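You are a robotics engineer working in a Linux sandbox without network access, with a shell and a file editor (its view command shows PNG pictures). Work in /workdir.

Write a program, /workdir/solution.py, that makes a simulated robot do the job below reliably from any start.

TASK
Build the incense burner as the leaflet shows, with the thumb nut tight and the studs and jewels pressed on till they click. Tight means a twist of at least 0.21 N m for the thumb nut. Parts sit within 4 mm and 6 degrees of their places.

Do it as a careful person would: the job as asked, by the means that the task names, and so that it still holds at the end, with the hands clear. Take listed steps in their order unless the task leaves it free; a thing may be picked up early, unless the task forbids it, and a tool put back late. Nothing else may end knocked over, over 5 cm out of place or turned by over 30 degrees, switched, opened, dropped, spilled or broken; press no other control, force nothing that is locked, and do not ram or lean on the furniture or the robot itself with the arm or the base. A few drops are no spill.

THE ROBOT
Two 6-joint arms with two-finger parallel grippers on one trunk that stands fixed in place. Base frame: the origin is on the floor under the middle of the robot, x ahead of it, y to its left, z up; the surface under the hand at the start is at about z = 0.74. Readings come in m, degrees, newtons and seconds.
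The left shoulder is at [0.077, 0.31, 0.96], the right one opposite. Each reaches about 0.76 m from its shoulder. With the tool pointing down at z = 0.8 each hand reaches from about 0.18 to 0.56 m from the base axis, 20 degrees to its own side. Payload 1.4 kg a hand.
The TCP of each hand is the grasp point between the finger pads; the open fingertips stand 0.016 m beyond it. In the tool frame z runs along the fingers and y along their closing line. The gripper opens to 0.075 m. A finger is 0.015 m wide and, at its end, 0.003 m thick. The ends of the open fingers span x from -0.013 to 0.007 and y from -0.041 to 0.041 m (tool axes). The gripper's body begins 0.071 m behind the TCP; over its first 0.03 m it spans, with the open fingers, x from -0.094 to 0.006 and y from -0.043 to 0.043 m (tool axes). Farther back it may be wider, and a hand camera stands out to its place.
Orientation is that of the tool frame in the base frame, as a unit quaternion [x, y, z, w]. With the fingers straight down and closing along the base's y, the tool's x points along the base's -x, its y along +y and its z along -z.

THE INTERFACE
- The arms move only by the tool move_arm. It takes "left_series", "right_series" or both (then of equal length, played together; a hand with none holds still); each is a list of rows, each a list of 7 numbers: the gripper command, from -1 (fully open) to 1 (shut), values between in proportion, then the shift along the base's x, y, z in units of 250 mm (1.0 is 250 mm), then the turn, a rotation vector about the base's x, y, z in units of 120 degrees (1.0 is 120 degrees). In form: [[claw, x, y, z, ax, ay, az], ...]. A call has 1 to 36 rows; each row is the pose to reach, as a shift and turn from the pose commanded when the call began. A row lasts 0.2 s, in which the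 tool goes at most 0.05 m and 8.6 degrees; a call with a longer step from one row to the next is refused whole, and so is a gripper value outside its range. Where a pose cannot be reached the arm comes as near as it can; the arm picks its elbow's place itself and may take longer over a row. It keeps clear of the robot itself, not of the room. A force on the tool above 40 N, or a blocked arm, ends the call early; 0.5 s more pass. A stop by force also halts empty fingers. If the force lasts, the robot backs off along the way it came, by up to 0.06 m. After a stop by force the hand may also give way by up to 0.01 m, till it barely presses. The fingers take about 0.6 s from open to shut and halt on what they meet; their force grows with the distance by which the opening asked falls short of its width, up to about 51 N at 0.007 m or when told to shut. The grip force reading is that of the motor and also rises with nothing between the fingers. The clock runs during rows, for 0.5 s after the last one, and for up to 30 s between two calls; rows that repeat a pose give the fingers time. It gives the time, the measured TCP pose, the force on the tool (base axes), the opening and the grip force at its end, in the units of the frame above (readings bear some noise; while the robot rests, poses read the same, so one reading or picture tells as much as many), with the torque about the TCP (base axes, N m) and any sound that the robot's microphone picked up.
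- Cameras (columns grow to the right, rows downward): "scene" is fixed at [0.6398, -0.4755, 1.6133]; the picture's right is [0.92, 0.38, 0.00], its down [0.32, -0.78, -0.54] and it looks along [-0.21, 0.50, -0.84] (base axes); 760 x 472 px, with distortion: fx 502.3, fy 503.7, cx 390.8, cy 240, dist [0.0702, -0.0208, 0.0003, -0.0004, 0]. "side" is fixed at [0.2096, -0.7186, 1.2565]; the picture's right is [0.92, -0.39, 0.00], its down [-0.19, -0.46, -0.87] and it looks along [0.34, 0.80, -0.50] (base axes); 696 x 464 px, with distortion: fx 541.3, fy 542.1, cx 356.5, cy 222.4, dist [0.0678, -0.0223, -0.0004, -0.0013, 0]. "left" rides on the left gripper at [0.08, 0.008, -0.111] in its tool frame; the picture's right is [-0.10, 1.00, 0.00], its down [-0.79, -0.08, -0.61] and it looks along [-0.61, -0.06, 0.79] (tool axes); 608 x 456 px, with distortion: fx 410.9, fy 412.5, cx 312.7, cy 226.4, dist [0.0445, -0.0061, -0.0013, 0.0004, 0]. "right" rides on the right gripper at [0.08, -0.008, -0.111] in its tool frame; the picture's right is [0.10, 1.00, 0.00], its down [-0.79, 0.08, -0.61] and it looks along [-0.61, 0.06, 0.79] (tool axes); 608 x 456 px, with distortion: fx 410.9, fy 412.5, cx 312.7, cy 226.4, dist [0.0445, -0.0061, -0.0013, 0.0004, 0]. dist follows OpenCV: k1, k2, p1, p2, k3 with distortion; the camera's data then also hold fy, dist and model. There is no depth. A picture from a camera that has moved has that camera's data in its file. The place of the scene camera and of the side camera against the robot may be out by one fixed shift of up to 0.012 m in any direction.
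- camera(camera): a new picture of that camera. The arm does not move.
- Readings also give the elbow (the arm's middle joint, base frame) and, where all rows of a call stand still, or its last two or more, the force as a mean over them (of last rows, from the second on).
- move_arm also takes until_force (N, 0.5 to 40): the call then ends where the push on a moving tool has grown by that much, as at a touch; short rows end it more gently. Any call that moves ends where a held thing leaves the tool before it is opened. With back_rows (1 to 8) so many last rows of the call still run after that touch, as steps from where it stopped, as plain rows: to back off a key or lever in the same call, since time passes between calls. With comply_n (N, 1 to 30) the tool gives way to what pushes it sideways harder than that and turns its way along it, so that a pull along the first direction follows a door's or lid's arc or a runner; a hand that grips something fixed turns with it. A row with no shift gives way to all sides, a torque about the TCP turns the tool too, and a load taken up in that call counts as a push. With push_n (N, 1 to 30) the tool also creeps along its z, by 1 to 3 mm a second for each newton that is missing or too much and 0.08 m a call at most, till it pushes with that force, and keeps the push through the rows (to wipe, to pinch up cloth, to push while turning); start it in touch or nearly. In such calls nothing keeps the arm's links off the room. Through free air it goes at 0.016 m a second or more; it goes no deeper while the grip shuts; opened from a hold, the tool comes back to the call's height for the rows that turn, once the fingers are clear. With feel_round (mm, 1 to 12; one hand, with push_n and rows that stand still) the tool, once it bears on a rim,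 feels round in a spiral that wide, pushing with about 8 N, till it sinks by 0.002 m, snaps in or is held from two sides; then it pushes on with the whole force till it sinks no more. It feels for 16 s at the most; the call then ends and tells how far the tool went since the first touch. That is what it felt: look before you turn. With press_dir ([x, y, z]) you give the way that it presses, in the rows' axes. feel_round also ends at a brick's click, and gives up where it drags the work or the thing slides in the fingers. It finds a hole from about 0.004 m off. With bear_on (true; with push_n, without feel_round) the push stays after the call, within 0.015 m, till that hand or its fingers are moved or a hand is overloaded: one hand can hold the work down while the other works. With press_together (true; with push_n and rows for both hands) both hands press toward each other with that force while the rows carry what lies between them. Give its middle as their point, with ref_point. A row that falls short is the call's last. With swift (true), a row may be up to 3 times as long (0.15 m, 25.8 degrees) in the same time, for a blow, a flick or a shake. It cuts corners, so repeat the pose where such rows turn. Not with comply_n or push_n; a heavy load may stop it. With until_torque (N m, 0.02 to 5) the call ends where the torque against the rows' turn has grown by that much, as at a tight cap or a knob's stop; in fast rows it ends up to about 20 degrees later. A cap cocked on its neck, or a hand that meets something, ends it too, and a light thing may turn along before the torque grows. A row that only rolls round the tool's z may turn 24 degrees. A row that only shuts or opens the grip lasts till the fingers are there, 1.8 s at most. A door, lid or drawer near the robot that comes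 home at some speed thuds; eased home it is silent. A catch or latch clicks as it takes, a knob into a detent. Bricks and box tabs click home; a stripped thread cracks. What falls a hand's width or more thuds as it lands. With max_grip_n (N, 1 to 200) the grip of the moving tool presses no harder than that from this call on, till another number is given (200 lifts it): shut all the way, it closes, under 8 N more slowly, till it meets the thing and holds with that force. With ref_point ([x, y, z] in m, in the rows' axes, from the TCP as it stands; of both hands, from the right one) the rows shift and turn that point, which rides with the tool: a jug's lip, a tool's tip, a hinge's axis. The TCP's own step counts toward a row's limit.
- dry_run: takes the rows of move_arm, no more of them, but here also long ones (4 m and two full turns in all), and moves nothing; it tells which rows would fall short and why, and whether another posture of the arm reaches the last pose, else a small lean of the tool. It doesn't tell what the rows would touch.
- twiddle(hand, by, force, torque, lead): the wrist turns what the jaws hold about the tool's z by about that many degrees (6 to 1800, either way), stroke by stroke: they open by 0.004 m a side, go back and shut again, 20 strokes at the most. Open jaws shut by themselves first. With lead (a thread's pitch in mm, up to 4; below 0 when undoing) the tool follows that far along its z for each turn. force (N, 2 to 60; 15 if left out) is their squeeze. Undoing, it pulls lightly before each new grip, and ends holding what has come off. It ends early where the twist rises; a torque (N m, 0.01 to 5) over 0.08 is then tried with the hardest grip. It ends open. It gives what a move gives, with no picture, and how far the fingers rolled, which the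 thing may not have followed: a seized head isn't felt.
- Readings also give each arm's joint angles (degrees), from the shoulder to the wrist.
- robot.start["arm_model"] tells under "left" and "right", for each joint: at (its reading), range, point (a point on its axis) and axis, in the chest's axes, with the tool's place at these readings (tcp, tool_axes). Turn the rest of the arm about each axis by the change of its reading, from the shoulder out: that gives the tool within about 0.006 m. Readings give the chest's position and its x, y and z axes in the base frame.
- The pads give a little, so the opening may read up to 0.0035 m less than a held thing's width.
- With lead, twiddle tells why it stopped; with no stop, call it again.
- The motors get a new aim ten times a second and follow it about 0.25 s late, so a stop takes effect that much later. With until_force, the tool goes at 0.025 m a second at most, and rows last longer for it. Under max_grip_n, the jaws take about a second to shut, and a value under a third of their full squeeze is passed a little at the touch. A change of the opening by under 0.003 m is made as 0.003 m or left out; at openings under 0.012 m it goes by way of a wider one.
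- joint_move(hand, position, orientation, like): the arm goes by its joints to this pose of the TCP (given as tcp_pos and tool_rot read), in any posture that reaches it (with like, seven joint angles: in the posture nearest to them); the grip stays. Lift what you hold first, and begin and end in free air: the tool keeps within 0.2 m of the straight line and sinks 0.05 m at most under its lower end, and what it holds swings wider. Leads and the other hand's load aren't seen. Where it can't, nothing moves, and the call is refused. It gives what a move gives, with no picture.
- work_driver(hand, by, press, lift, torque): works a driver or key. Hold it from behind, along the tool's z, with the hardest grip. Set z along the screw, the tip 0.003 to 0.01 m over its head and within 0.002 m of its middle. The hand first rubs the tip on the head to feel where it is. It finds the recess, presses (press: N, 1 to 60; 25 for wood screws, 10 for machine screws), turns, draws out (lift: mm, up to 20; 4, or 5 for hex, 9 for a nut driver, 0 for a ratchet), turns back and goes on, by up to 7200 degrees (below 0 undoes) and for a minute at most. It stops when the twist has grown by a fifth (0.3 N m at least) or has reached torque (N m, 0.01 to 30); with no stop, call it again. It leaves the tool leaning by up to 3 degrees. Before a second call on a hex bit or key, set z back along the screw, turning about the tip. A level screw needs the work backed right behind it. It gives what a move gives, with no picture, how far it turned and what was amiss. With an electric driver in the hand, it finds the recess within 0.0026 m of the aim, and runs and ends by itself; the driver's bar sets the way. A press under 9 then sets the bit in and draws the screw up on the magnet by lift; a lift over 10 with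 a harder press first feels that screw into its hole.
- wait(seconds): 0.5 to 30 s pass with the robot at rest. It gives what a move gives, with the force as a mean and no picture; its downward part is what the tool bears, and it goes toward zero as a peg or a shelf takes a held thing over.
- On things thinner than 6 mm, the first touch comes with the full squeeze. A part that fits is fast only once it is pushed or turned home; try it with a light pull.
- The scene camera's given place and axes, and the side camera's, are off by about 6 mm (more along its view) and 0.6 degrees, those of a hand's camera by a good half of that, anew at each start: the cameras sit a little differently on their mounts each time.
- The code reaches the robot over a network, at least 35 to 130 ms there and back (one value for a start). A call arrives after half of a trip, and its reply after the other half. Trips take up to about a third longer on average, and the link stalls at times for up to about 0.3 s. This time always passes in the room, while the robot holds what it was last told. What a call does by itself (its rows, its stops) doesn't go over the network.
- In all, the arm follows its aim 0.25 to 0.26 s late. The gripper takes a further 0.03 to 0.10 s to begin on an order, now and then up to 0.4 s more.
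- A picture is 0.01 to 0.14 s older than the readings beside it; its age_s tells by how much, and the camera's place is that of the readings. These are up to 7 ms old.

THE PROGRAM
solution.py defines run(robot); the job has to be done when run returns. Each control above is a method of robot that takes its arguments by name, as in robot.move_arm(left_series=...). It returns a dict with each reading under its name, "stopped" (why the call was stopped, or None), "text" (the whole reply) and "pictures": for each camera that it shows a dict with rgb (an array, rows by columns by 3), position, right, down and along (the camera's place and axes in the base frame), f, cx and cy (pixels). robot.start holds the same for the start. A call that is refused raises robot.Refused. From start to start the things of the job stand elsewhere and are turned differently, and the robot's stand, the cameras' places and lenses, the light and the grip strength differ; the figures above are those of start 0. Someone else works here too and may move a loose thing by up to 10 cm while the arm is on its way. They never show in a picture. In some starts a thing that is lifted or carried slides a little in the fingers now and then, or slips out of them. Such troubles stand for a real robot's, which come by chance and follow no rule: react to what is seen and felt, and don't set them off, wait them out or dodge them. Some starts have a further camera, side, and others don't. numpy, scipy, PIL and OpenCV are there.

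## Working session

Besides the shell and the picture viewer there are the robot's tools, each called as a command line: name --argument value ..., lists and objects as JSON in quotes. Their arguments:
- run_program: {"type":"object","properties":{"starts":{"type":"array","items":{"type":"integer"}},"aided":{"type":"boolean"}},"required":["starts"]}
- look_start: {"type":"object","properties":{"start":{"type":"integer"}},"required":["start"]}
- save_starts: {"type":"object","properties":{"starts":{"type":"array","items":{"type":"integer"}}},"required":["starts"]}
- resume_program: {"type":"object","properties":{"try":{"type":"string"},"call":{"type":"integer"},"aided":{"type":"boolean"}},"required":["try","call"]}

Start 0 reads:
t: 0.0
left_tcp_pos: [0.2735, 0.4466, 1.0093]
left_tool_rot: [-0.004, 1.0, 0.008, 0.001]
left_force: [-0.2, 0.8, 0.0]
left_wrist_torque: [0.04, 0.01, -0.01]
left_finger_gap: 0.0749
left_grasp_force: 0.1
left_joint angles: [-29.3, 5.1, 0.0, 92.6, 81.7, 90.7, -28.9]
left_elbow: [0.0978, 0.3209, 1.2229]
right_tcp_pos: [0.2981, -0.1504, 0.966]
right_tool_rot: [0.001, 1.0, 0.002, -0.001]
right_force: [-0.2, 0.5, -0.5]
right_wrist_torque: [-0.02, 0.01, -0.03]
right_finger_gap: 0.0749
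right_grasp_force: 0.1
right_joint angles: [27.8, 10.3, 0.0, 96.6, 73.1, 89.8, 27.9]
right_elbow: [0.119, -0.2689, 1.22]
chest position: [0.0, 0.0002, 0.9601]
chest axes: [[1.0, 0.0, 0.0], [0.0, 1.0, 0.0], [0.0, 0.0, 1.0]]
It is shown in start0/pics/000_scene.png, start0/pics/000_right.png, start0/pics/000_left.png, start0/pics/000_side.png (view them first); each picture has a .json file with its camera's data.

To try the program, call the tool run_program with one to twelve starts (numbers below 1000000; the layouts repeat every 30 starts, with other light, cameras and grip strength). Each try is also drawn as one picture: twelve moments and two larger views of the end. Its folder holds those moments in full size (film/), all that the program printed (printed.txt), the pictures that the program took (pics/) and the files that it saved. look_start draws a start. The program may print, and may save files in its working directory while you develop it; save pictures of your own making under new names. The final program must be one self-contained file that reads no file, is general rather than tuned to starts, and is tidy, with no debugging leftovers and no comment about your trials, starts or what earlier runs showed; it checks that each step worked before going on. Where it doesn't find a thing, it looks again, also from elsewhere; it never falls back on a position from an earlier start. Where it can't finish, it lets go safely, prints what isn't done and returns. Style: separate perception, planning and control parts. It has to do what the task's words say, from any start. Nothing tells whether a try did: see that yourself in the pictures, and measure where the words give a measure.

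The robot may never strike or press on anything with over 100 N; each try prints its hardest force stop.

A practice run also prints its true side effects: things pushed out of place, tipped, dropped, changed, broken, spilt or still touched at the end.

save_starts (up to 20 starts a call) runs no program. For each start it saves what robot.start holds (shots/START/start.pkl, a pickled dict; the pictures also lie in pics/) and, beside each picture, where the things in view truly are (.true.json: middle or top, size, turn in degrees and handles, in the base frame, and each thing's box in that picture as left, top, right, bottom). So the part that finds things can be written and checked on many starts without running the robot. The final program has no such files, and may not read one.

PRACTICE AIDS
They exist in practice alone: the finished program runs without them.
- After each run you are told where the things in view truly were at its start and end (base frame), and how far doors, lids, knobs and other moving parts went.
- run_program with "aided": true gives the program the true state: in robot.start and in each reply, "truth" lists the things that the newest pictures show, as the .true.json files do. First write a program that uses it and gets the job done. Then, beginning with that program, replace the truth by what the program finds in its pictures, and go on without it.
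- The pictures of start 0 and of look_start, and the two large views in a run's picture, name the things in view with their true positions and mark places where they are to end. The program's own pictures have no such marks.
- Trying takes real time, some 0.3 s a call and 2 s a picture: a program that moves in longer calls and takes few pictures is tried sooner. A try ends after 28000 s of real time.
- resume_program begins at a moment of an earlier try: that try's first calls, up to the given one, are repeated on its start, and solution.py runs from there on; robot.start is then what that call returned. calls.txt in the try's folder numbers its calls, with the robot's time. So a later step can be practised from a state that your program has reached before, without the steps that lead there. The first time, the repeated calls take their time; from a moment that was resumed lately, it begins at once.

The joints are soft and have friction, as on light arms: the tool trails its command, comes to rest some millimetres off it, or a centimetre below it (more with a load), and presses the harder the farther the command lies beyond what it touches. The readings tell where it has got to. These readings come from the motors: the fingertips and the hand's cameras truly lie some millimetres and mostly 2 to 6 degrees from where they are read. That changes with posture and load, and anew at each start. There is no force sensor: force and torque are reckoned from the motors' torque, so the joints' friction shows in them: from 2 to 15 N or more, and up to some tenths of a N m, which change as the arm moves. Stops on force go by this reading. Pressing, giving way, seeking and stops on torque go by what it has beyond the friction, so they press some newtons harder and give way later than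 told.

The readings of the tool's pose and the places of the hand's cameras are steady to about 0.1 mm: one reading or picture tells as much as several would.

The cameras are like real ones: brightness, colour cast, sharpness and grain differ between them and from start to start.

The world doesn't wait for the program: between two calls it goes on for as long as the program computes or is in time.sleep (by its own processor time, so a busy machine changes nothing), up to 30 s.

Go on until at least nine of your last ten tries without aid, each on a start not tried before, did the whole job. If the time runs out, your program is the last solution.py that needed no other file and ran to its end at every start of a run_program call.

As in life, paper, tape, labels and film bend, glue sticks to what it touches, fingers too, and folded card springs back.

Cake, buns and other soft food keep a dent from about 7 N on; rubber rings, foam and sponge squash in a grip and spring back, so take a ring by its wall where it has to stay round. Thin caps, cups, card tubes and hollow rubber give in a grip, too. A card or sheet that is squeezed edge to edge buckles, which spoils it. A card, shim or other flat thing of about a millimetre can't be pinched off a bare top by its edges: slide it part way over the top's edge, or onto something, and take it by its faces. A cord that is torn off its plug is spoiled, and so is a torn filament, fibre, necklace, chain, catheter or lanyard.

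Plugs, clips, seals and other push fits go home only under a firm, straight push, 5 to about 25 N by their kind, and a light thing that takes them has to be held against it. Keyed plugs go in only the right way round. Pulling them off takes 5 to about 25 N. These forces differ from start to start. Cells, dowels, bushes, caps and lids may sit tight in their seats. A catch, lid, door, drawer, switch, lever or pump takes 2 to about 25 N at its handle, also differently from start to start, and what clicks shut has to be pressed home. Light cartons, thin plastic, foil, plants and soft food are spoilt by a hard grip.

```bash
cd /workdir && ls -laR . | head -60 && for f in start0/pics/*.json; do echo $f; cat $f; echo; done; nproc; free -g
```

```text
.:
total 16
drwxr-xr-x  4 agent agent 4096 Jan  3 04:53 .
drwxr-xr-x 22 root  root  4096 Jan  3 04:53 ..
drwxr-xr-x  2 agent agent 4096 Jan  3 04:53 pics
drwxr-xr-x  3 agent agent 4096 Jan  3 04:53 start0

./pics:
total 8
drwxr-xr-x 2 agent agent 4096 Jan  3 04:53 .
drwxr-xr-x 4 agent agent 4096 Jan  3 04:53 ..

./start0:
total 12
drwxr-xr-x 3 agent agent 4096 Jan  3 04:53 .
drwxr-xr-x 4 agent agent 4096 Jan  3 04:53 ..
drwxr-xr-x 2 agent agent 4096 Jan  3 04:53 pics

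./start0/pics:
total 1604
drwxr-xr-x 2 agent agent   4096 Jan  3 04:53 .
drwxr-xr-x 3 agent agent   4096 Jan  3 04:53 ..
-rw-r--r-- 1 agent agent    278 Jan  1  1970 000_left.json
-rw-r--r-- 1 agent agent 356552 Jan  1  1970 000_left.png
-rw-r--r-- 1 agent agent    276 Jan  1  1970 000_right.json
-rw-r--r-- 1 agent agent 376273 Jan  1  1970 000_right.png
-rw-r--r-- 1 agent agent    276 Jan  1  1970 000_scene.json
-rw-r--r-- 1 agent agent 460607 Jan  1  1970 000_scene.png
-rw-r--r-- 1 agent agent    278 Jan  1  1970 000_side.json
-rw-r--r-- 1 agent agent 415092 Jan  1  1970 000_side.png
start0/pics/000_left.json
{"position": [0.1926, 0.4538, 1.1202], "right": [0.0922, 0.9956, 0.0161], "down": [0.7856, -0.0827, 0.6132], "along": [0.6118, -0.0439, -0.7898], "f": 410.9, "cx": 312.7, "cy": 226.4, "fy": 412.5, "dist": [0.0445, -0.0061, -0.0013, 0.0004, 0], "model": "radial", "age_s": 0.048}
start0/pics/000_right.json
{"position": [0.2178, -0.159, 1.0769], "right": [-0.0943, 0.9956, 0.0042], "down": [0.7874, 0.0721, 0.6122], "along": [0.6092, 0.061, -0.7907], "f": 410.9, "cx": 312.7, "cy": 226.4, "fy": 412.5, "dist": [0.0445, -0.0061, -0.0013, 0.0004, 0], "model": "radial", "age_s": 0.035}
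start0/pics/000_scene.json
{"position": [0.6398, -0.4755, 1.6133], "right": [0.9244, 0.3814, 0.0], "down": [0.3211, -0.7783, -0.5395], "along": [-0.2058, 0.4987, -0.842], "f": 502.3, "cx": 390.8, "cy": 240.0, "fy": 503.7, "dist": [0.0702, -0.0208, 0.0003, -0.0004, 0], "model": "radial", "age_s": 0.049}
start0/pics/000_side.json
{"position": [0.2096, -0.7186, 1.2565], "right": [0.9215, -0.3884, 0.0], "down": [-0.194, -0.4603, -0.8663], "along": [0.3365, 0.7983, -0.4995], "f": 541.3, "cx": 356.5, "cy": 222.4, "fy": 542.1, "dist": [0.0678, -0.0223, -0.0004, -0.0013, 0], "model": "radial", "age_s": 0.019}
2
               total        used        free      shared  buff/cache   available
Mem:               3           0           3           0           0           3
Swap:              0           0           0
```

View /workdir/start0/pics/000_scene.png

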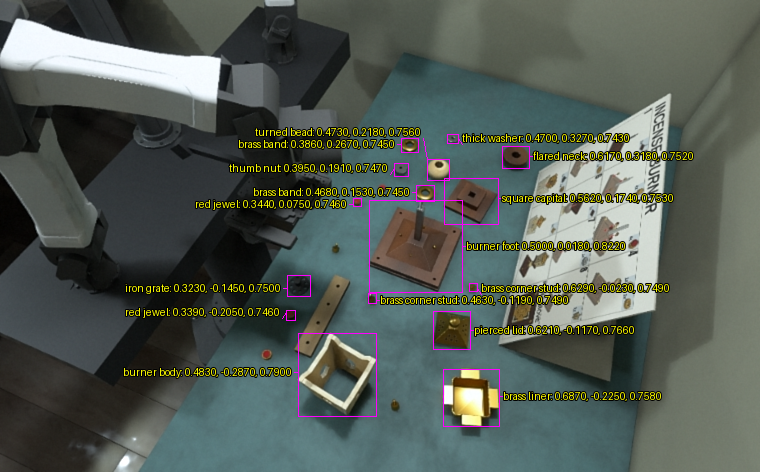

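View /workdir/start0/pics/000_right.png

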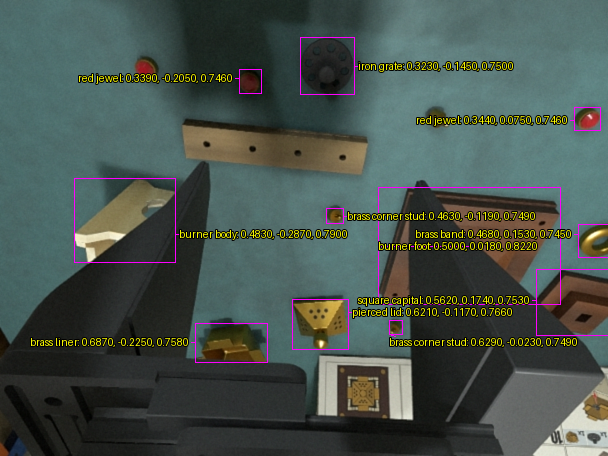

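View /workdir/start0/pics/000_left.png

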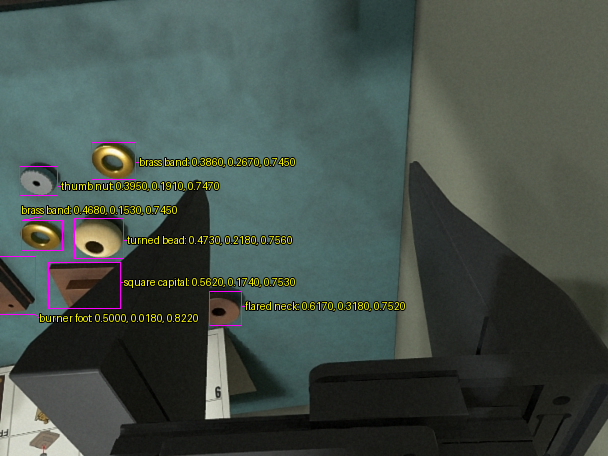

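View /workdir/start0/pics/000_side.png

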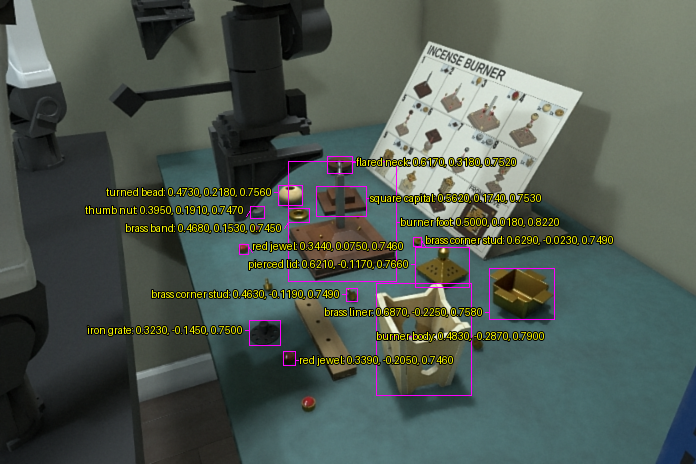

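save_starts --starts '[0,1,2,3,4,5,6,7,8,9,10,11,12,13,14,15,16,17,18,19]'

```text
shots/0: start.pkl, pics/000_scene.true.json, pics/000_right.true.json, pics/000_left.true.json, pics/000_side.true.json
shots/1: start.pkl, pics/000_scene.true.json, pics/000_right.true.json, pics/000_left.true.json, pics/000_side.true.json
shots/2: start.pkl, pics/000_scene.true.json, pics/000_right.true.json, pics/000_left.true.json, pics/000_side.true.json
shots/3: start.pkl, pics/000_scene.true.json, pics/000_right.true.json, pics/000_left.true.json, pics/000_side.true.json
shots/4: start.pkl, pics/000_scene.true.json, pics/000_right.true.json, pics/000_left.true.json, pics/000_side.true.json
shots/5: start.pkl, pics/000_scene.true.json, pics/000_right.true.json, pics/000_left.true.json, pics/000_side.true.json
shots/6: start.pkl, pics/000_scene.true.json, pics/000_right.true.json, pics/000_left.true.json, pics/000_side.true.json
shots/7: start.pkl, pics/000_scene.true.json, pics/000_right.true.json, pics/000_left.true.json, pics/000_side.true.json
shots/8: start.pkl, pics/000_scene.true.json, pics/000_right.true.json, pics/000_left.true.json, pics/000_side.true.json
shots/9: start.pkl, pics/000_scene.true.json, pics/000_right.true.json, pics/000_left.true.json, pics/000_side.true.json
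shots/10: start.pkl, pics/000_scene.true.json, pics/000_right.true.json, pics/000_left.true.json, pics/000_side.true.json
shots/11: start.pkl, pics/000_scene.true.json, pics/000_right.true.json, pics/000_left.true.json, pics/000_side.true.json
shots/12: start.pkl, pics/000_scene.true.json, pics/000_right.true.json, pics/000_left.true.json, pics/000_side.true.json
shots/13: start.pkl, pics/000_scene.true.json, pics/000_right.true.json, pics/000_left.true.json, pics/000_side.true.json
shots/14: start.pkl, pics/000_scene.true.json, pics/000_right.true.json, pics/000_left.true.json, pics/000_side.true.json
shots/15: start.pkl, pics/000_scene.true.json, pics/000_right.true.json, pics/000_left.true.json, pics/000_side.true.json
shots/16: start.pkl, pics/000_scene.true.json, pics/000_right.true.json, pics/000_left.true.json, pics/000_side.true.json
shots/17: start.pkl, pics/000_scene.true.json, pics/000_right.true.json, pics/000_left.true.json, pics/000_side.true.json
shots/18: start.pkl, pics/000_scene.true.json, pics/000_right.true.json, pics/000_left.true.json, pics/000_side.true.json
shots/19: start.pkl, pics/000_scene.true.json, pics/000_right.true.json, pics/000_left.true.json, pics/000_side.true.json
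```

```bash
cd /workdir && ls shots/0 shots/0/pics; cat shots/0/pics/000_scene.true.json; echo; python3 -c "
import pickle
d=pickle.load(open('shots/0/start.pkl','rb'))
for k,v in d.items():
    if k=='pictures':
        for c,p in v.items():
            print(c,{a:(b.shape if hasattr(b,'shape') and a=='rgb' else b) for a,b in p.items()})
    else: print(k,v)
"; python3 -V; pip list 2>/dev/null
```

```text
shots/0:
pics
start.pkl

shots/0/pics:
000_left.json
000_left.png
000_left.true.json
000_right.json
000_right.png
000_right.true.json
000_scene.json
000_scene.png
000_scene.true.json
000_side.json
000_side.png
000_side.true.json
{"time_s": 0.0, "things": [{"name": "burner foot", "centre": [0.5, 0.018, 0.822], "size": [0.144, 0.144, 0.164], "yaw": -90.0, "tilt": 0, "foot_top_z": [0.74, 0.904], "box": [369, 200, 462, 292]}, {"name": "brass band", "centre": [0.386, 0.267, 0.745], "size": [0.038, 0.036, 0.01], "yaw": -54.0, "tilt": 0, "foot_top_z": [0.74, 0.75], "box": [401, 138, 418, 152]}, {"name": "turned bead", "centre": [0.473, 0.218, 0.756], "size": [0.048, 0.046, 0.032], "yaw": 84.0, "tilt": 0, "foot_top_z": [0.74, 0.772], "box": [427, 159, 449, 180]}, {"name": "brass band", "centre": [0.468, 0.153, 0.745], "size": [0.038, 0.036, 0.01], "yaw": -20.0, "tilt": 0, "foot_top_z": [0.74, 0.75], "box": [416, 185, 434, 201]}, {"name": "flared neck", "centre": [0.617, 0.318, 0.752], "size": [0.056, 0.053, 0.024], "yaw": -56.0, "tilt": 0, "foot_top_z": [0.74, 0.764], "box": [502, 146, 529, 168]}, {"name": "square capital", "centre": [0.562, 0.174, 0.753], "size": [0.084, 0.084, 0.026], "yaw": -98.0, "tilt": 0, "foot_top_z": [0.74, 0.766], "box": [444, 178, 498, 224]}, {"name": "thick washer", "centre": [0.47, 0.327, 0.743], "size": [0.026, 0.025, 0.006], "yaw": -98.0, "tilt":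 0, "foot_top_z": [0.74, 0.746], "box": [447, 134, 458, 143]}, {"name": "burner body", "centre": [0.483, -0.287, 0.79], "size": [0.087, 0.087, 0.1], "yaw": 172.0, "tilt": 0, "foot_top_z": [0.74, 0.84], "box": [298, 333, 376, 416]}, {"name": "brass liner", "centre": [0.687, -0.225, 0.758], "size": [0.088, 0.088, 0.036], "yaw": -71.0, "tilt": 0, "foot_top_z": [0.74, 0.776], "box": [443, 369, 499, 426]}, {"name": "iron grate", "centre": [0.323, -0.145, 0.75], "size": [0.042, 0.042, 0.021], "yaw": -74.0, "tilt": 0, "foot_top_z": [0.74, 0.761], "box": [287, 275, 310, 296]}, {"name": "pierced lid", "centre": [0.621, -0.117, 0.766], "size": [0.061, 0.061, 0.053], "yaw": 13.0, "tilt": 0, "foot_top_z": [0.74, 0.793], "box": [433, 311, 470, 349]}, {"name": "thumb nut", "centre": [0.395, 0.191, 0.747], "size": [0.029, 0.029, 0.015], "yaw": -48.0, "tilt": 0, "foot_top_z": [0.74, 0.755], "box": [394, 163, 408, 176]}, {"name": "brass corner stud", "centre": [0.463, -0.119, 0.749], "size": [0.014, 0.014, 0.022], "yaw": -60.0, "tilt": 145, "foot_top_z": [0.736, 0.763], "box": [368, 293, 376, 303]}, {"name": "red jewel", "centre": [0.344, 0.075, 0.746], "size": [0.016, 0.015, 0.012], "yaw": 11.0, "tilt": 0, "foot_top_z": [0.74, 0.752], "box": [353, 198, 361, 206]}, {"name": "brass corner stud", "centre": [0.629, -0.023, 0.749], "size": [0.014, 0.014, 0.022], "yaw": 75.0, "tilt": 145, "foot_top_z": [0.736, 0.763], "box": [469, 283, 477, 291]}, {"name": "red jewel", "centre": [0.339, -0.205, 0.746], "size": [0.016, 0.015, 0.012], "yaw": -173.0, "tilt": 0, "foot_top_z": [0.74, 0.752], "box": [286, 310, 295, 320]}]}
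stopped None
text t: 0.0
left_tcp_pos: [0.2735, 0.4466, 1.0093]
left_tool_rot: [-0.004, 1.0, 0.008, 0.001]
left_force: [-0.2, 0.8, 0.0]
left_wrist_torque: [0.04, 0.01, -0.01]
left_finger_gap: 0.0749
left_grasp_force: 0.1
left_joint angles: [-29.3, 5.1, 0.0, 92.6, 81.7, 90.7, -28.9]
left_elbow: [0.0978, 0.3209, 1.2229]
right_tcp_pos: [0.2981, -0.1504, 0.966]
right_tool_rot: [0.001, 1.0, 0.002, -0.001]
right_force: [-0.2, 0.5, -0.5]
right_wrist_torque: [-0.02, 0.01, -0.03]
right_finger_gap: 0.0749
right_grasp_force: 0.1
right_joint angles: [27.8, 10.3, 0.0, 96.6, 73.1, 89.8, 27.9]
right_elbow: [0.119, -0.2689, 1.22]
chest position: [0.0, 0.0002, 0.9601]
chest axes: [[1.0, 0.0, 0.0], [0.0, 1.0, 0.0], [0.0, 0.0, 1.0]]
t 0.0
left_tcp_pos [0.2735, 0.4466, 1.0093]
left_tool_rot [-0.004, 1.0, 0.008, 0.001]
left_force [-0.2, 0.8, 0.0]
left_wrist_torque [0.04, 0.01, -0.01]
left_finger_gap 0.0749
left_grasp_force 0.1
left_joint angles [-29.3, 5.1, 0.0, 92.6, 81.7, 90.7, -28.9]
left_elbow [0.0978, 0.3209, 1.2229]
right_tcp_pos [0.2981, -0.1504, 0.966]
right_tool_rot [0.001, 1.0, 0.002, -0.001]
right_force [-0.2, 0.5, -0.5]
right_wrist_torque [-0.02, 0.01, -0.03]
right_finger_gap 0.0749
right_grasp_force 0.1
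right_joint angles [27.8, 10.3, 0.0, 96.6, 73.1, 89.8, 27.9]
right_elbow [0.119, -0.2689, 1.22]
chest position [0.0, 0.0002, 0.9601]
chest axes [[1.0, 0.0, 0.0], [0.0, 1.0, 0.0], [0.0, 0.0, 1.0]]
scene {'position': array([ 0.6398, -0.4755,  1.6133]), 'right': array([0.9244, 0.3814, 0.    ]), 'down': array([ 0.3211, -0.7783, -0.5395]), 'along': array([-0.2058,  0.4987, -0.842 ]), 'f': 502.3, 'cx': 390.8, 'cy': 240.0, 'fy': 503.7, 'dist': array([ 0.0702, -0.0208,  0.0003, -0.0004,  0.    ]), 'model': 'radial', 'age_s': 0.049, 'rgb': (472, 760, 3)}
right {'position': array([ 0.2178, -0.159 ,  1.0769]), 'right': array([-0.0943,  0.9956,  0.0042]), 'down': array([0.7874, 0.0721, 0.6122]), 'along': array([ 0.6092,  0.061 , -0.7907]), 'f': 410.9, 'cx': 312.7, 'cy': 226.4, 'fy': 412.5, 'dist': array([ 0.0445, -0.0061, -0.0013,  0.0004,  0.    ]), 'model': 'radial', 'age_s': 0.035, 'rgb': (456, 608, 3)}
left {'position': array([0.1926, 0.4538, 1.1202]), 'right': array([0.0922, 0.9956, 0.0161]), 'down': array([ 0.7856, -0.0827,  0.6132]), 'along': array([ 0.6118, -0.0439, -0.7898]), 'f': 410.9, 'cx': 312.7, 'cy': 226.4, 'fy': 412.5, 'dist': array([ 0.0445, -0.0061, -0.0013,  0.0004,  0.    ]), 'model': 'radial', 'age_s': 0.048, 'rgb': (456, 608, 3)}
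side {'position': array([ 0.2096, -0.7186,  1.2565]), 'right': array([ 0.9215, -0.3884,  0.    ]), 'down': array([-0.194 , -0.4603, -0.8663]), 'along': array([ 0.3365,  0.7983, -0.4995]), 'f': 541.3, 'cx': 356.5, 'cy': 222.4, 'fy': 542.1, 'dist': array([ 0.0678, -0.0223, -0.0004, -0.0013,  0.    ]), 'model': 'radial', 'age_s': 0.019, 'rgb': (464, 696, 3)}
arm_model {'left': {'at': [-29.29, 5.08, 0.0, 92.6, 81.75, 90.73, -28.94], 'range': [[-148.0, 173.0], [-88.0, 118.0], [0.0, 0.0], [2.0, 175.0], [-88.0, 88.0], [2.0, 178.0], [-118.0, 118.0]], 'point': [[0.06, 0.3, -0.0409], [0.0775, 0.3098, 0.0], [0.0775, 0.3098, 0.0], [0.0978, 0.3212, 0.263], [0.3166, 0.4439, 0.2897], [0.3517, 0.4636, 0.2161], [0.3173, 0.4449, 0.1804]], 'axis': [[0.0, 0.0, -1.0], [-0.4892, 0.8721, 0.0], [0.0, 0.0, 0.0], [-0.4892, 0.8721, 0.0], [-0.4892, 0.8721, 0.0], [0.8721, 0.4892, 0.01], [-0.0025, -0.016, 0.9999]], 'slides': [False, False, False, False, False, False, False], 'tcp': [0.2736, 0.4467, 0.0493], 'tool_axes': [[-1.0, -0.0061, -0.0026], [-0.0062, 0.9999, 0.016], [0.0025, 0.016, -0.9999]]}, 'right': {'at': [27.79, 10.27, 0.0, 96.57, 73.09, 89.76, 27.93], 'range': [[-148.0, 173.0], [-88.0, 118.0], [0.0, 0.0], [2.0, 175.0], [-88.0, 88.0], [2.0, 178.0], [-118.0, 118.0]], 'point': [[0.06, -0.3, -0.0409], [0.0777, -0.2907, 0.0], [0.0777, -0.2907, 0.0], [0.1193, -0.2687, 0.2598], [0.3422, -0.1513, 0.2462], [0.3772, -0.1329, 0.1722], [0.3422, -0.1511, 0.1369]], 'axis': [[0.0, 0.0, 1.0], [-0.4662, 0.8847, 0.0], [0.0, 0.0, 0.0], [-0.4662, 0.8847, 0.0], [-0.4662, 0.8847, 0.0], [-0.8847, -0.4662, -0.0012], [-0.0009, 0.0042, -1.0]], 'slides': [False, False, False, False, False, False, False], 'tcp': [0.2981, -0.1505, 0.0059], 'tool_axes': [[-1.0, 0.0026, 0.0009], [0.0026, 1.0, 0.0042], [-0.0009, 0.0042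, -1.0]]}}
Python 3.13.15
```

save_starts --starts '[20,21,22,23,24,25,26,27,28,29]'

```text
shots/20: start.pkl, pics/000_scene.true.json, pics/000_right.true.json, pics/000_left.true.json, pics/000_side.true.json
shots/21: start.pkl, pics/000_scene.true.json, pics/000_right.true.json, pics/000_left.true.json, pics/000_side.true.json
shots/22: start.pkl, pics/000_scene.true.json, pics/000_right.true.json, pics/000_left.true.json, pics/000_side.true.json
shots/23: start.pkl, pics/000_scene.true.json, pics/000_right.true.json, pics/000_left.true.json, pics/000_side.true.json
shots/24: start.pkl, pics/000_scene.true.json, pics/000_right.true.json, pics/000_left.true.json, pics/000_side.true.json
shots/25: start.pkl, pics/000_scene.true.json, pics/000_right.true.json, pics/000_left.true.json, pics/000_side.true.json
shots/26: start.pkl, pics/000_scene.true.json, pics/000_right.true.json, pics/000_left.true.json, pics/000_side.true.json
shots/27: start.pkl, pics/000_scene.true.json, pics/000_right.true.json, pics/000_left.true.json, pics/000_side.true.json
shots/28: start.pkl, pics/000_scene.true.json, pics/000_right.true.json, pics/000_left.true.json, pics/000_side.true.json
shots/29: start.pkl, pics/000_scene.true.json, pics/000_right.true.json, pics/000_left.true.json, pics/000_side.true.json
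```

```bash
cd /workdir && python3 -c "
import numpy,scipy,cv2,PIL
print(numpy.__version__,scipy.__version__,cv2.__version__,PIL.__version__)
import pkgutil
print([m.name for m in pkgutil.iter_modules() if 'site-packages' in str(m.module_finder)])
"; which gcc g++ cc clang; mkdir -p dev; cat > dev/montage.py <<'E'
import pickle,cv2,numpy as np,sys
ims=[]
for s in range(30):
    d=pickle.load(open(f'shots/{s}/start.pkl','rb'))
    print(s,{k:v['rgb'].shape for k,v in d['pictures'].items()},d['pictures']['scene']['position'],d['pictures']['scene']['f'],d['pictures']['right']['f'],d['chest position'],d['left_tcp_pos'],d['right_tcp_pos'])
    ims.append(cv2.resize(d['pictures']['scene']['rgb'],(760,472)))
for k in range(5):
    m=np.vstack([np.hstack(ims[k*6+i*2:k*6+i*2+2]) for i in range(3)])
    cv2.imwrite(f'dev/m{k}.png',m[...,::-1])
E
python3 dev/montage.py
```

```text
2.3.5 1.16.1 4.12.0 12.3.0
['OpenGL', 'PIL', 'absl', 'etils', 'fsspec', 'glfw', 'importlib_resources', 'mujoco', 'numpy', 'scipy', 'typing_extensions', 'zipp']
0 {'scene': (472, 760, 3), 'right': (456, 608, 3), 'left': (456, 608, 3), 'side': (464, 696, 3)} [ 0.6398 -0.4755  1.6133] 502.3 410.9 [0.0, 0.0002, 0.9601] [0.2735, 0.4466, 1.0093] [0.2981, -0.1504, 0.966]
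1 {'scene': (472, 760, 3), 'right': (456, 608, 3), 'left': (456, 608, 3), 'side': (464, 696, 3)} [ 0.4085 -0.7608  1.5277] 544.5 410.9 [0.0001, 0.0, 0.96] [0.2938, 0.4111, 0.9631] [0.3269, -0.2185, 0.9654]
2 {'scene': (472, 760, 3), 'right': (456, 608, 3), 'left': (456, 608, 3), 'side': (464, 696, 3)} [0.6986 0.4346 1.637 ] 490.5 410.9 [0.0, -0.0002, 0.9601] [0.3058, 0.1351, 0.9661] [0.3116, -0.1178, 0.9962]
3 {'scene': (472, 760, 3), 'right': (456, 608, 3), 'left': (456, 608, 3), 'side': (464, 696, 3)} [ 0.6518 -0.0351  1.79  ] 554.1 410.9 [-0.0, -0.0, 0.96] [0.2957, 0.1547, 1.0003] [0.2583, -0.0863, 1.0222]
4 {'scene': (472, 760, 3), 'right': (456, 608, 3), 'left': (456, 608, 3), 'side': (464, 696, 3)} [ 0.2655 -0.5907  1.4769] 476.0 410.9 [0.0, -0.0001, 0.96] [0.2485, 0.4789, 0.9657] [0.2655, -0.0638, 1.0155]
5 {'scene': (472, 760, 3), 'right': (456, 608, 3), 'left': (456, 608, 3), 'side': (464, 696, 3)} [ 0.4194 -0.6031  1.4776] 451.7 410.9 [0.0001, 0.0001, 0.9601] [0.2932, 0.2653, 1.0308] [0.2704, -0.0323, 0.9655]
6 {'scene': (472, 760, 3), 'right': (456, 608, 3), 'left': (456, 608, 3), 'side': (464, 696, 3)} [ 0.3156 -0.6708  1.5408] 474.9 410.9 [-0.0, -0.0001, 0.9599] [0.3073, 0.2484, 0.9961] [0.2634, -0.0713, 0.99]
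7 {'scene': (472, 760, 3), 'right': (456, 608, 3), 'left': (456, 608, 3), 'side': (464, 696, 3)} [0.6803 0.2221 2.1401] 631.5 410.9 [-0.0001, -0.0001, 0.9601] [0.2619, 0.0799, 0.9875] [0.3264, -0.2221, 0.9983]
8 {'scene': (472, 760, 3), 'right': (456, 608, 3), 'left': (456, 608, 3), 'side': (464, 696, 3)} [ 0.6797 -0.4903  1.6462] 461.4 410.9 [0.0001, 0.0001, 0.96] [0.3055, 0.1331, 0.9883] [0.3124, -0.1154, 0.9667]
9 {'scene': (472, 760, 3), 'right': (456, 608, 3), 'left': (456, 608, 3), 'side': (464, 696, 3)} [0.1616 0.0461 1.7914] 611.8 410.9 [-0.0, 0.0, 0.96] [0.2655, 0.4626, 0.996] [0.3085, -0.1288, 0.9689]
10 {'scene': (472, 760, 3), 'right': (456, 608, 3), 'left': (456, 608, 3), 'side': (464, 696, 3)} [ 0.7998 -0.5923  1.6503] 431.6 410.9 [0.0001, -0.0, 0.9601] [0.2989, 0.397, 0.9647] [0.3136, -0.239, 0.966]
11 {'scene': (472, 760, 3), 'right': (456, 608, 3), 'left': (456, 608, 3), 'side': (464, 696, 3)} [ 0.7451 -0.0702  1.7671] 591.5 410.9 [-0.0001, 0.0001, 0.9601] [0.3217, 0.0908, 0.9688] [0.2844, -0.1744, 1.004]
12 {'scene': (472, 760, 3), 'right': (456, 608, 3), 'left': (456, 608, 3), 'side': (464, 696, 3)} [ 0.0468 -0.6925  1.3984] 631.5 410.9 [-0.0001, -0.0, 0.96] [0.2553, 0.4664, 1.0184] [0.3061, -0.132, 0.9948]
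13 {'scene': (472, 760, 3), 'right': (456, 608, 3), 'left': (456, 608, 3), 'side': (464, 696, 3)} [ 0.4279 -0.6245  1.5224] 451.6 410.9 [0.0001, -0.0002, 0.9599] [0.3501, 0.1805, 0.9656] [0.3084, -0.1286, 1.0023]
14 {'scene': (472, 760, 3), 'right': (456, 608, 3), 'left': (456, 608, 3), 'side': (464, 696, 3)} [ 0.4241 -0.5061  1.6474] 496.0 410.9 [0.0001, -0.0, 0.96] [0.2825, 0.4334, 0.9881] [0.3554, -0.2443, 0.9655]
15 {'scene': (472, 760, 3), 'right': (456, 608, 3), 'left': (456, 608, 3), 'side': (464, 696, 3)} [ 0.2309 -0.7358  1.5361] 541.8 410.9 [-0.0001, -0.0, 0.9602] [0.3045, 0.1339, 0.966] [0.293, -0.1591, 1.0148]
16 {'scene': (472, 760, 3), 'right': (456, 608, 3), 'left': (456, 608, 3), 'side': (464, 696, 3)} [ 0.2819 -0.2068  1.776 ] 481.2 410.9 [0.0001, -0.0, 0.9599] [0.2792, 0.4412, 0.9638] [0.2997, -0.1442, 1.0099]
17 {'scene': (472, 760, 3), 'right': (456, 608, 3), 'left': (456, 608, 3), 'side': (464, 696, 3)} [0.5779 0.4409 1.8139] 433.8 410.9 [0.0001, 0.0, 0.9598] [0.285, 0.3611, 1.0031] [0.2733, 0.0108, 0.965]
18 {'scene': (472, 760, 3), 'right': (456, 608, 3), 'left': (456, 608, 3), 'side': (464, 696, 3)} [ 0.1995 -1.0909  1.565 ] 631.5 410.9 [-0.0001, 0.0001, 0.96] [0.2886, 0.4227, 0.9658] [0.2901, -0.165, 1.0245]
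19 {'scene': (472, 760, 3), 'right': (456, 608, 3), 'left': (456, 608, 3), 'side': (464, 696, 3)} [0.5716 0.3416 2.1112] 597.3 410.9 [-0.0001, -0.0, 0.96] [0.2986, 0.1485, 1.0202] [0.2539, -0.0964, 1.0139]
20 {'scene': (472, 760, 3), 'right': (456, 608, 3), 'left': (456, 608, 3), 'side': (464, 696, 3)} [ 0.3761 -0.8519  1.3648] 516.7 410.9 [0.0, -0.0001, 0.9599] [0.3116, 0.3709, 0.9637] [0.2836, -0.3527, 0.9883]
21 {'scene': (472, 760, 3), 'right': (456, 608, 3), 'left': (456, 608, 3), 'side': (464, 696, 3)} [ 0.6924 -0.5678  1.6202] 434.4 410.9 [0.0001, 0.0001, 0.9601] [0.265, 0.0668, 1.0033] [0.3117, -0.2405, 1.0049]
22 {'scene': (472, 760, 3), 'right': (456, 608, 3), 'left': (456, 608, 3), 'side': (464, 696, 3)} [ 0.7993 -0.5782  1.6139] 491.8 410.9 [0.0002, 0.0, 0.96] [0.3116, 0.3626, 0.9673] [0.2562, -0.2981, 0.9667]
23 {'scene': (472, 760, 3), 'right': (456, 608, 3), 'left': (456, 608, 3), 'side': (464, 696, 3)} [ 0.6612 -0.4037  1.6622] 458.7 410.9 [-0.0, 0.0, 0.9599] [0.291, 0.1636, 1.0053] [0.314, -0.1109, 0.9661]
24 {'scene': (472, 760, 3), 'right': (456, 608, 3), 'left': (456, 608, 3), 'side': (464, 696, 3)} [ 0.7277 -0.4546  1.6461] 434.9 410.9 [0.0001, 0.0, 0.9599] [0.3034, 0.1331, 0.9655] [0.345, -0.1901, 0.9654]
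25 {'scene': (472, 760, 3), 'right': (456, 608, 3), 'left': (456, 608, 3), 'side': (464, 696, 3)} [0.5768 0.0406 1.8489] 575.9 410.9 [0.0001, -0.0002, 0.96] [0.3087, 0.1284, 1.0141] [0.3025, -0.1417, 0.9941]
26 {'scene': (472, 760, 3), 'right': (456, 608, 3), 'left': (456, 608, 3), 'side': (464, 696, 3)} [0.2727 0.1764 1.8091] 492.0 410.9 [-0.0001, -0.0, 0.96] [0.2853, 0.4255, 0.9641] [0.3093, -0.2448, 0.9915]
27 {'scene': (472, 760, 3), 'right': (456, 608, 3), 'left': (456, 608, 3), 'side': (464, 696, 3)} [ 0.7223 -0.3862  1.618 ] 479.2 410.9 [-0.0, 0.0, 0.96] [0.2699, 0.4552, 0.9657] [0.3048, -0.134, 0.9668]
28 {'scene': (472, 760, 3), 'right': (456, 608, 3), 'left': (456, 608, 3), 'side': (464, 696, 3)} [ 0.6922 -0.5549  1.4502] 520.7 410.9 [0.0001, 0.0001, 0.9601] [0.314, 0.2416, 1.0177] [0.2646, -0.0667, 0.966]
29 {'scene': (472, 760, 3), 'right': (456, 608, 3), 'left': (456, 608, 3), 'side': (464, 696, 3)} [ 0.0723 -0.8511  1.1038] 631.5 410.9 [-0.0, 0.0, 0.96] [0.2981, 0.4057, 0.9659] [0.3151, -0.2384, 0.9662]which: no gcc in (/usr/local/sbin:/usr/local/bin:/usr/sbin:/usr/bin:/sbin:/bin)
which: no g++ in (/usr/local/sbin:/usr/local/bin:/usr/sbin:/usr/bin:/sbin:/bin)
which: no cc in (/usr/local/sbin:/usr/local/bin:/usr/sbin:/usr/bin:/sbin:/bin)
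which: no clang in (/usr/local/sbin:/usr/local/bin:/usr/sbin:/usr/bin:/sbin:/bin)
```

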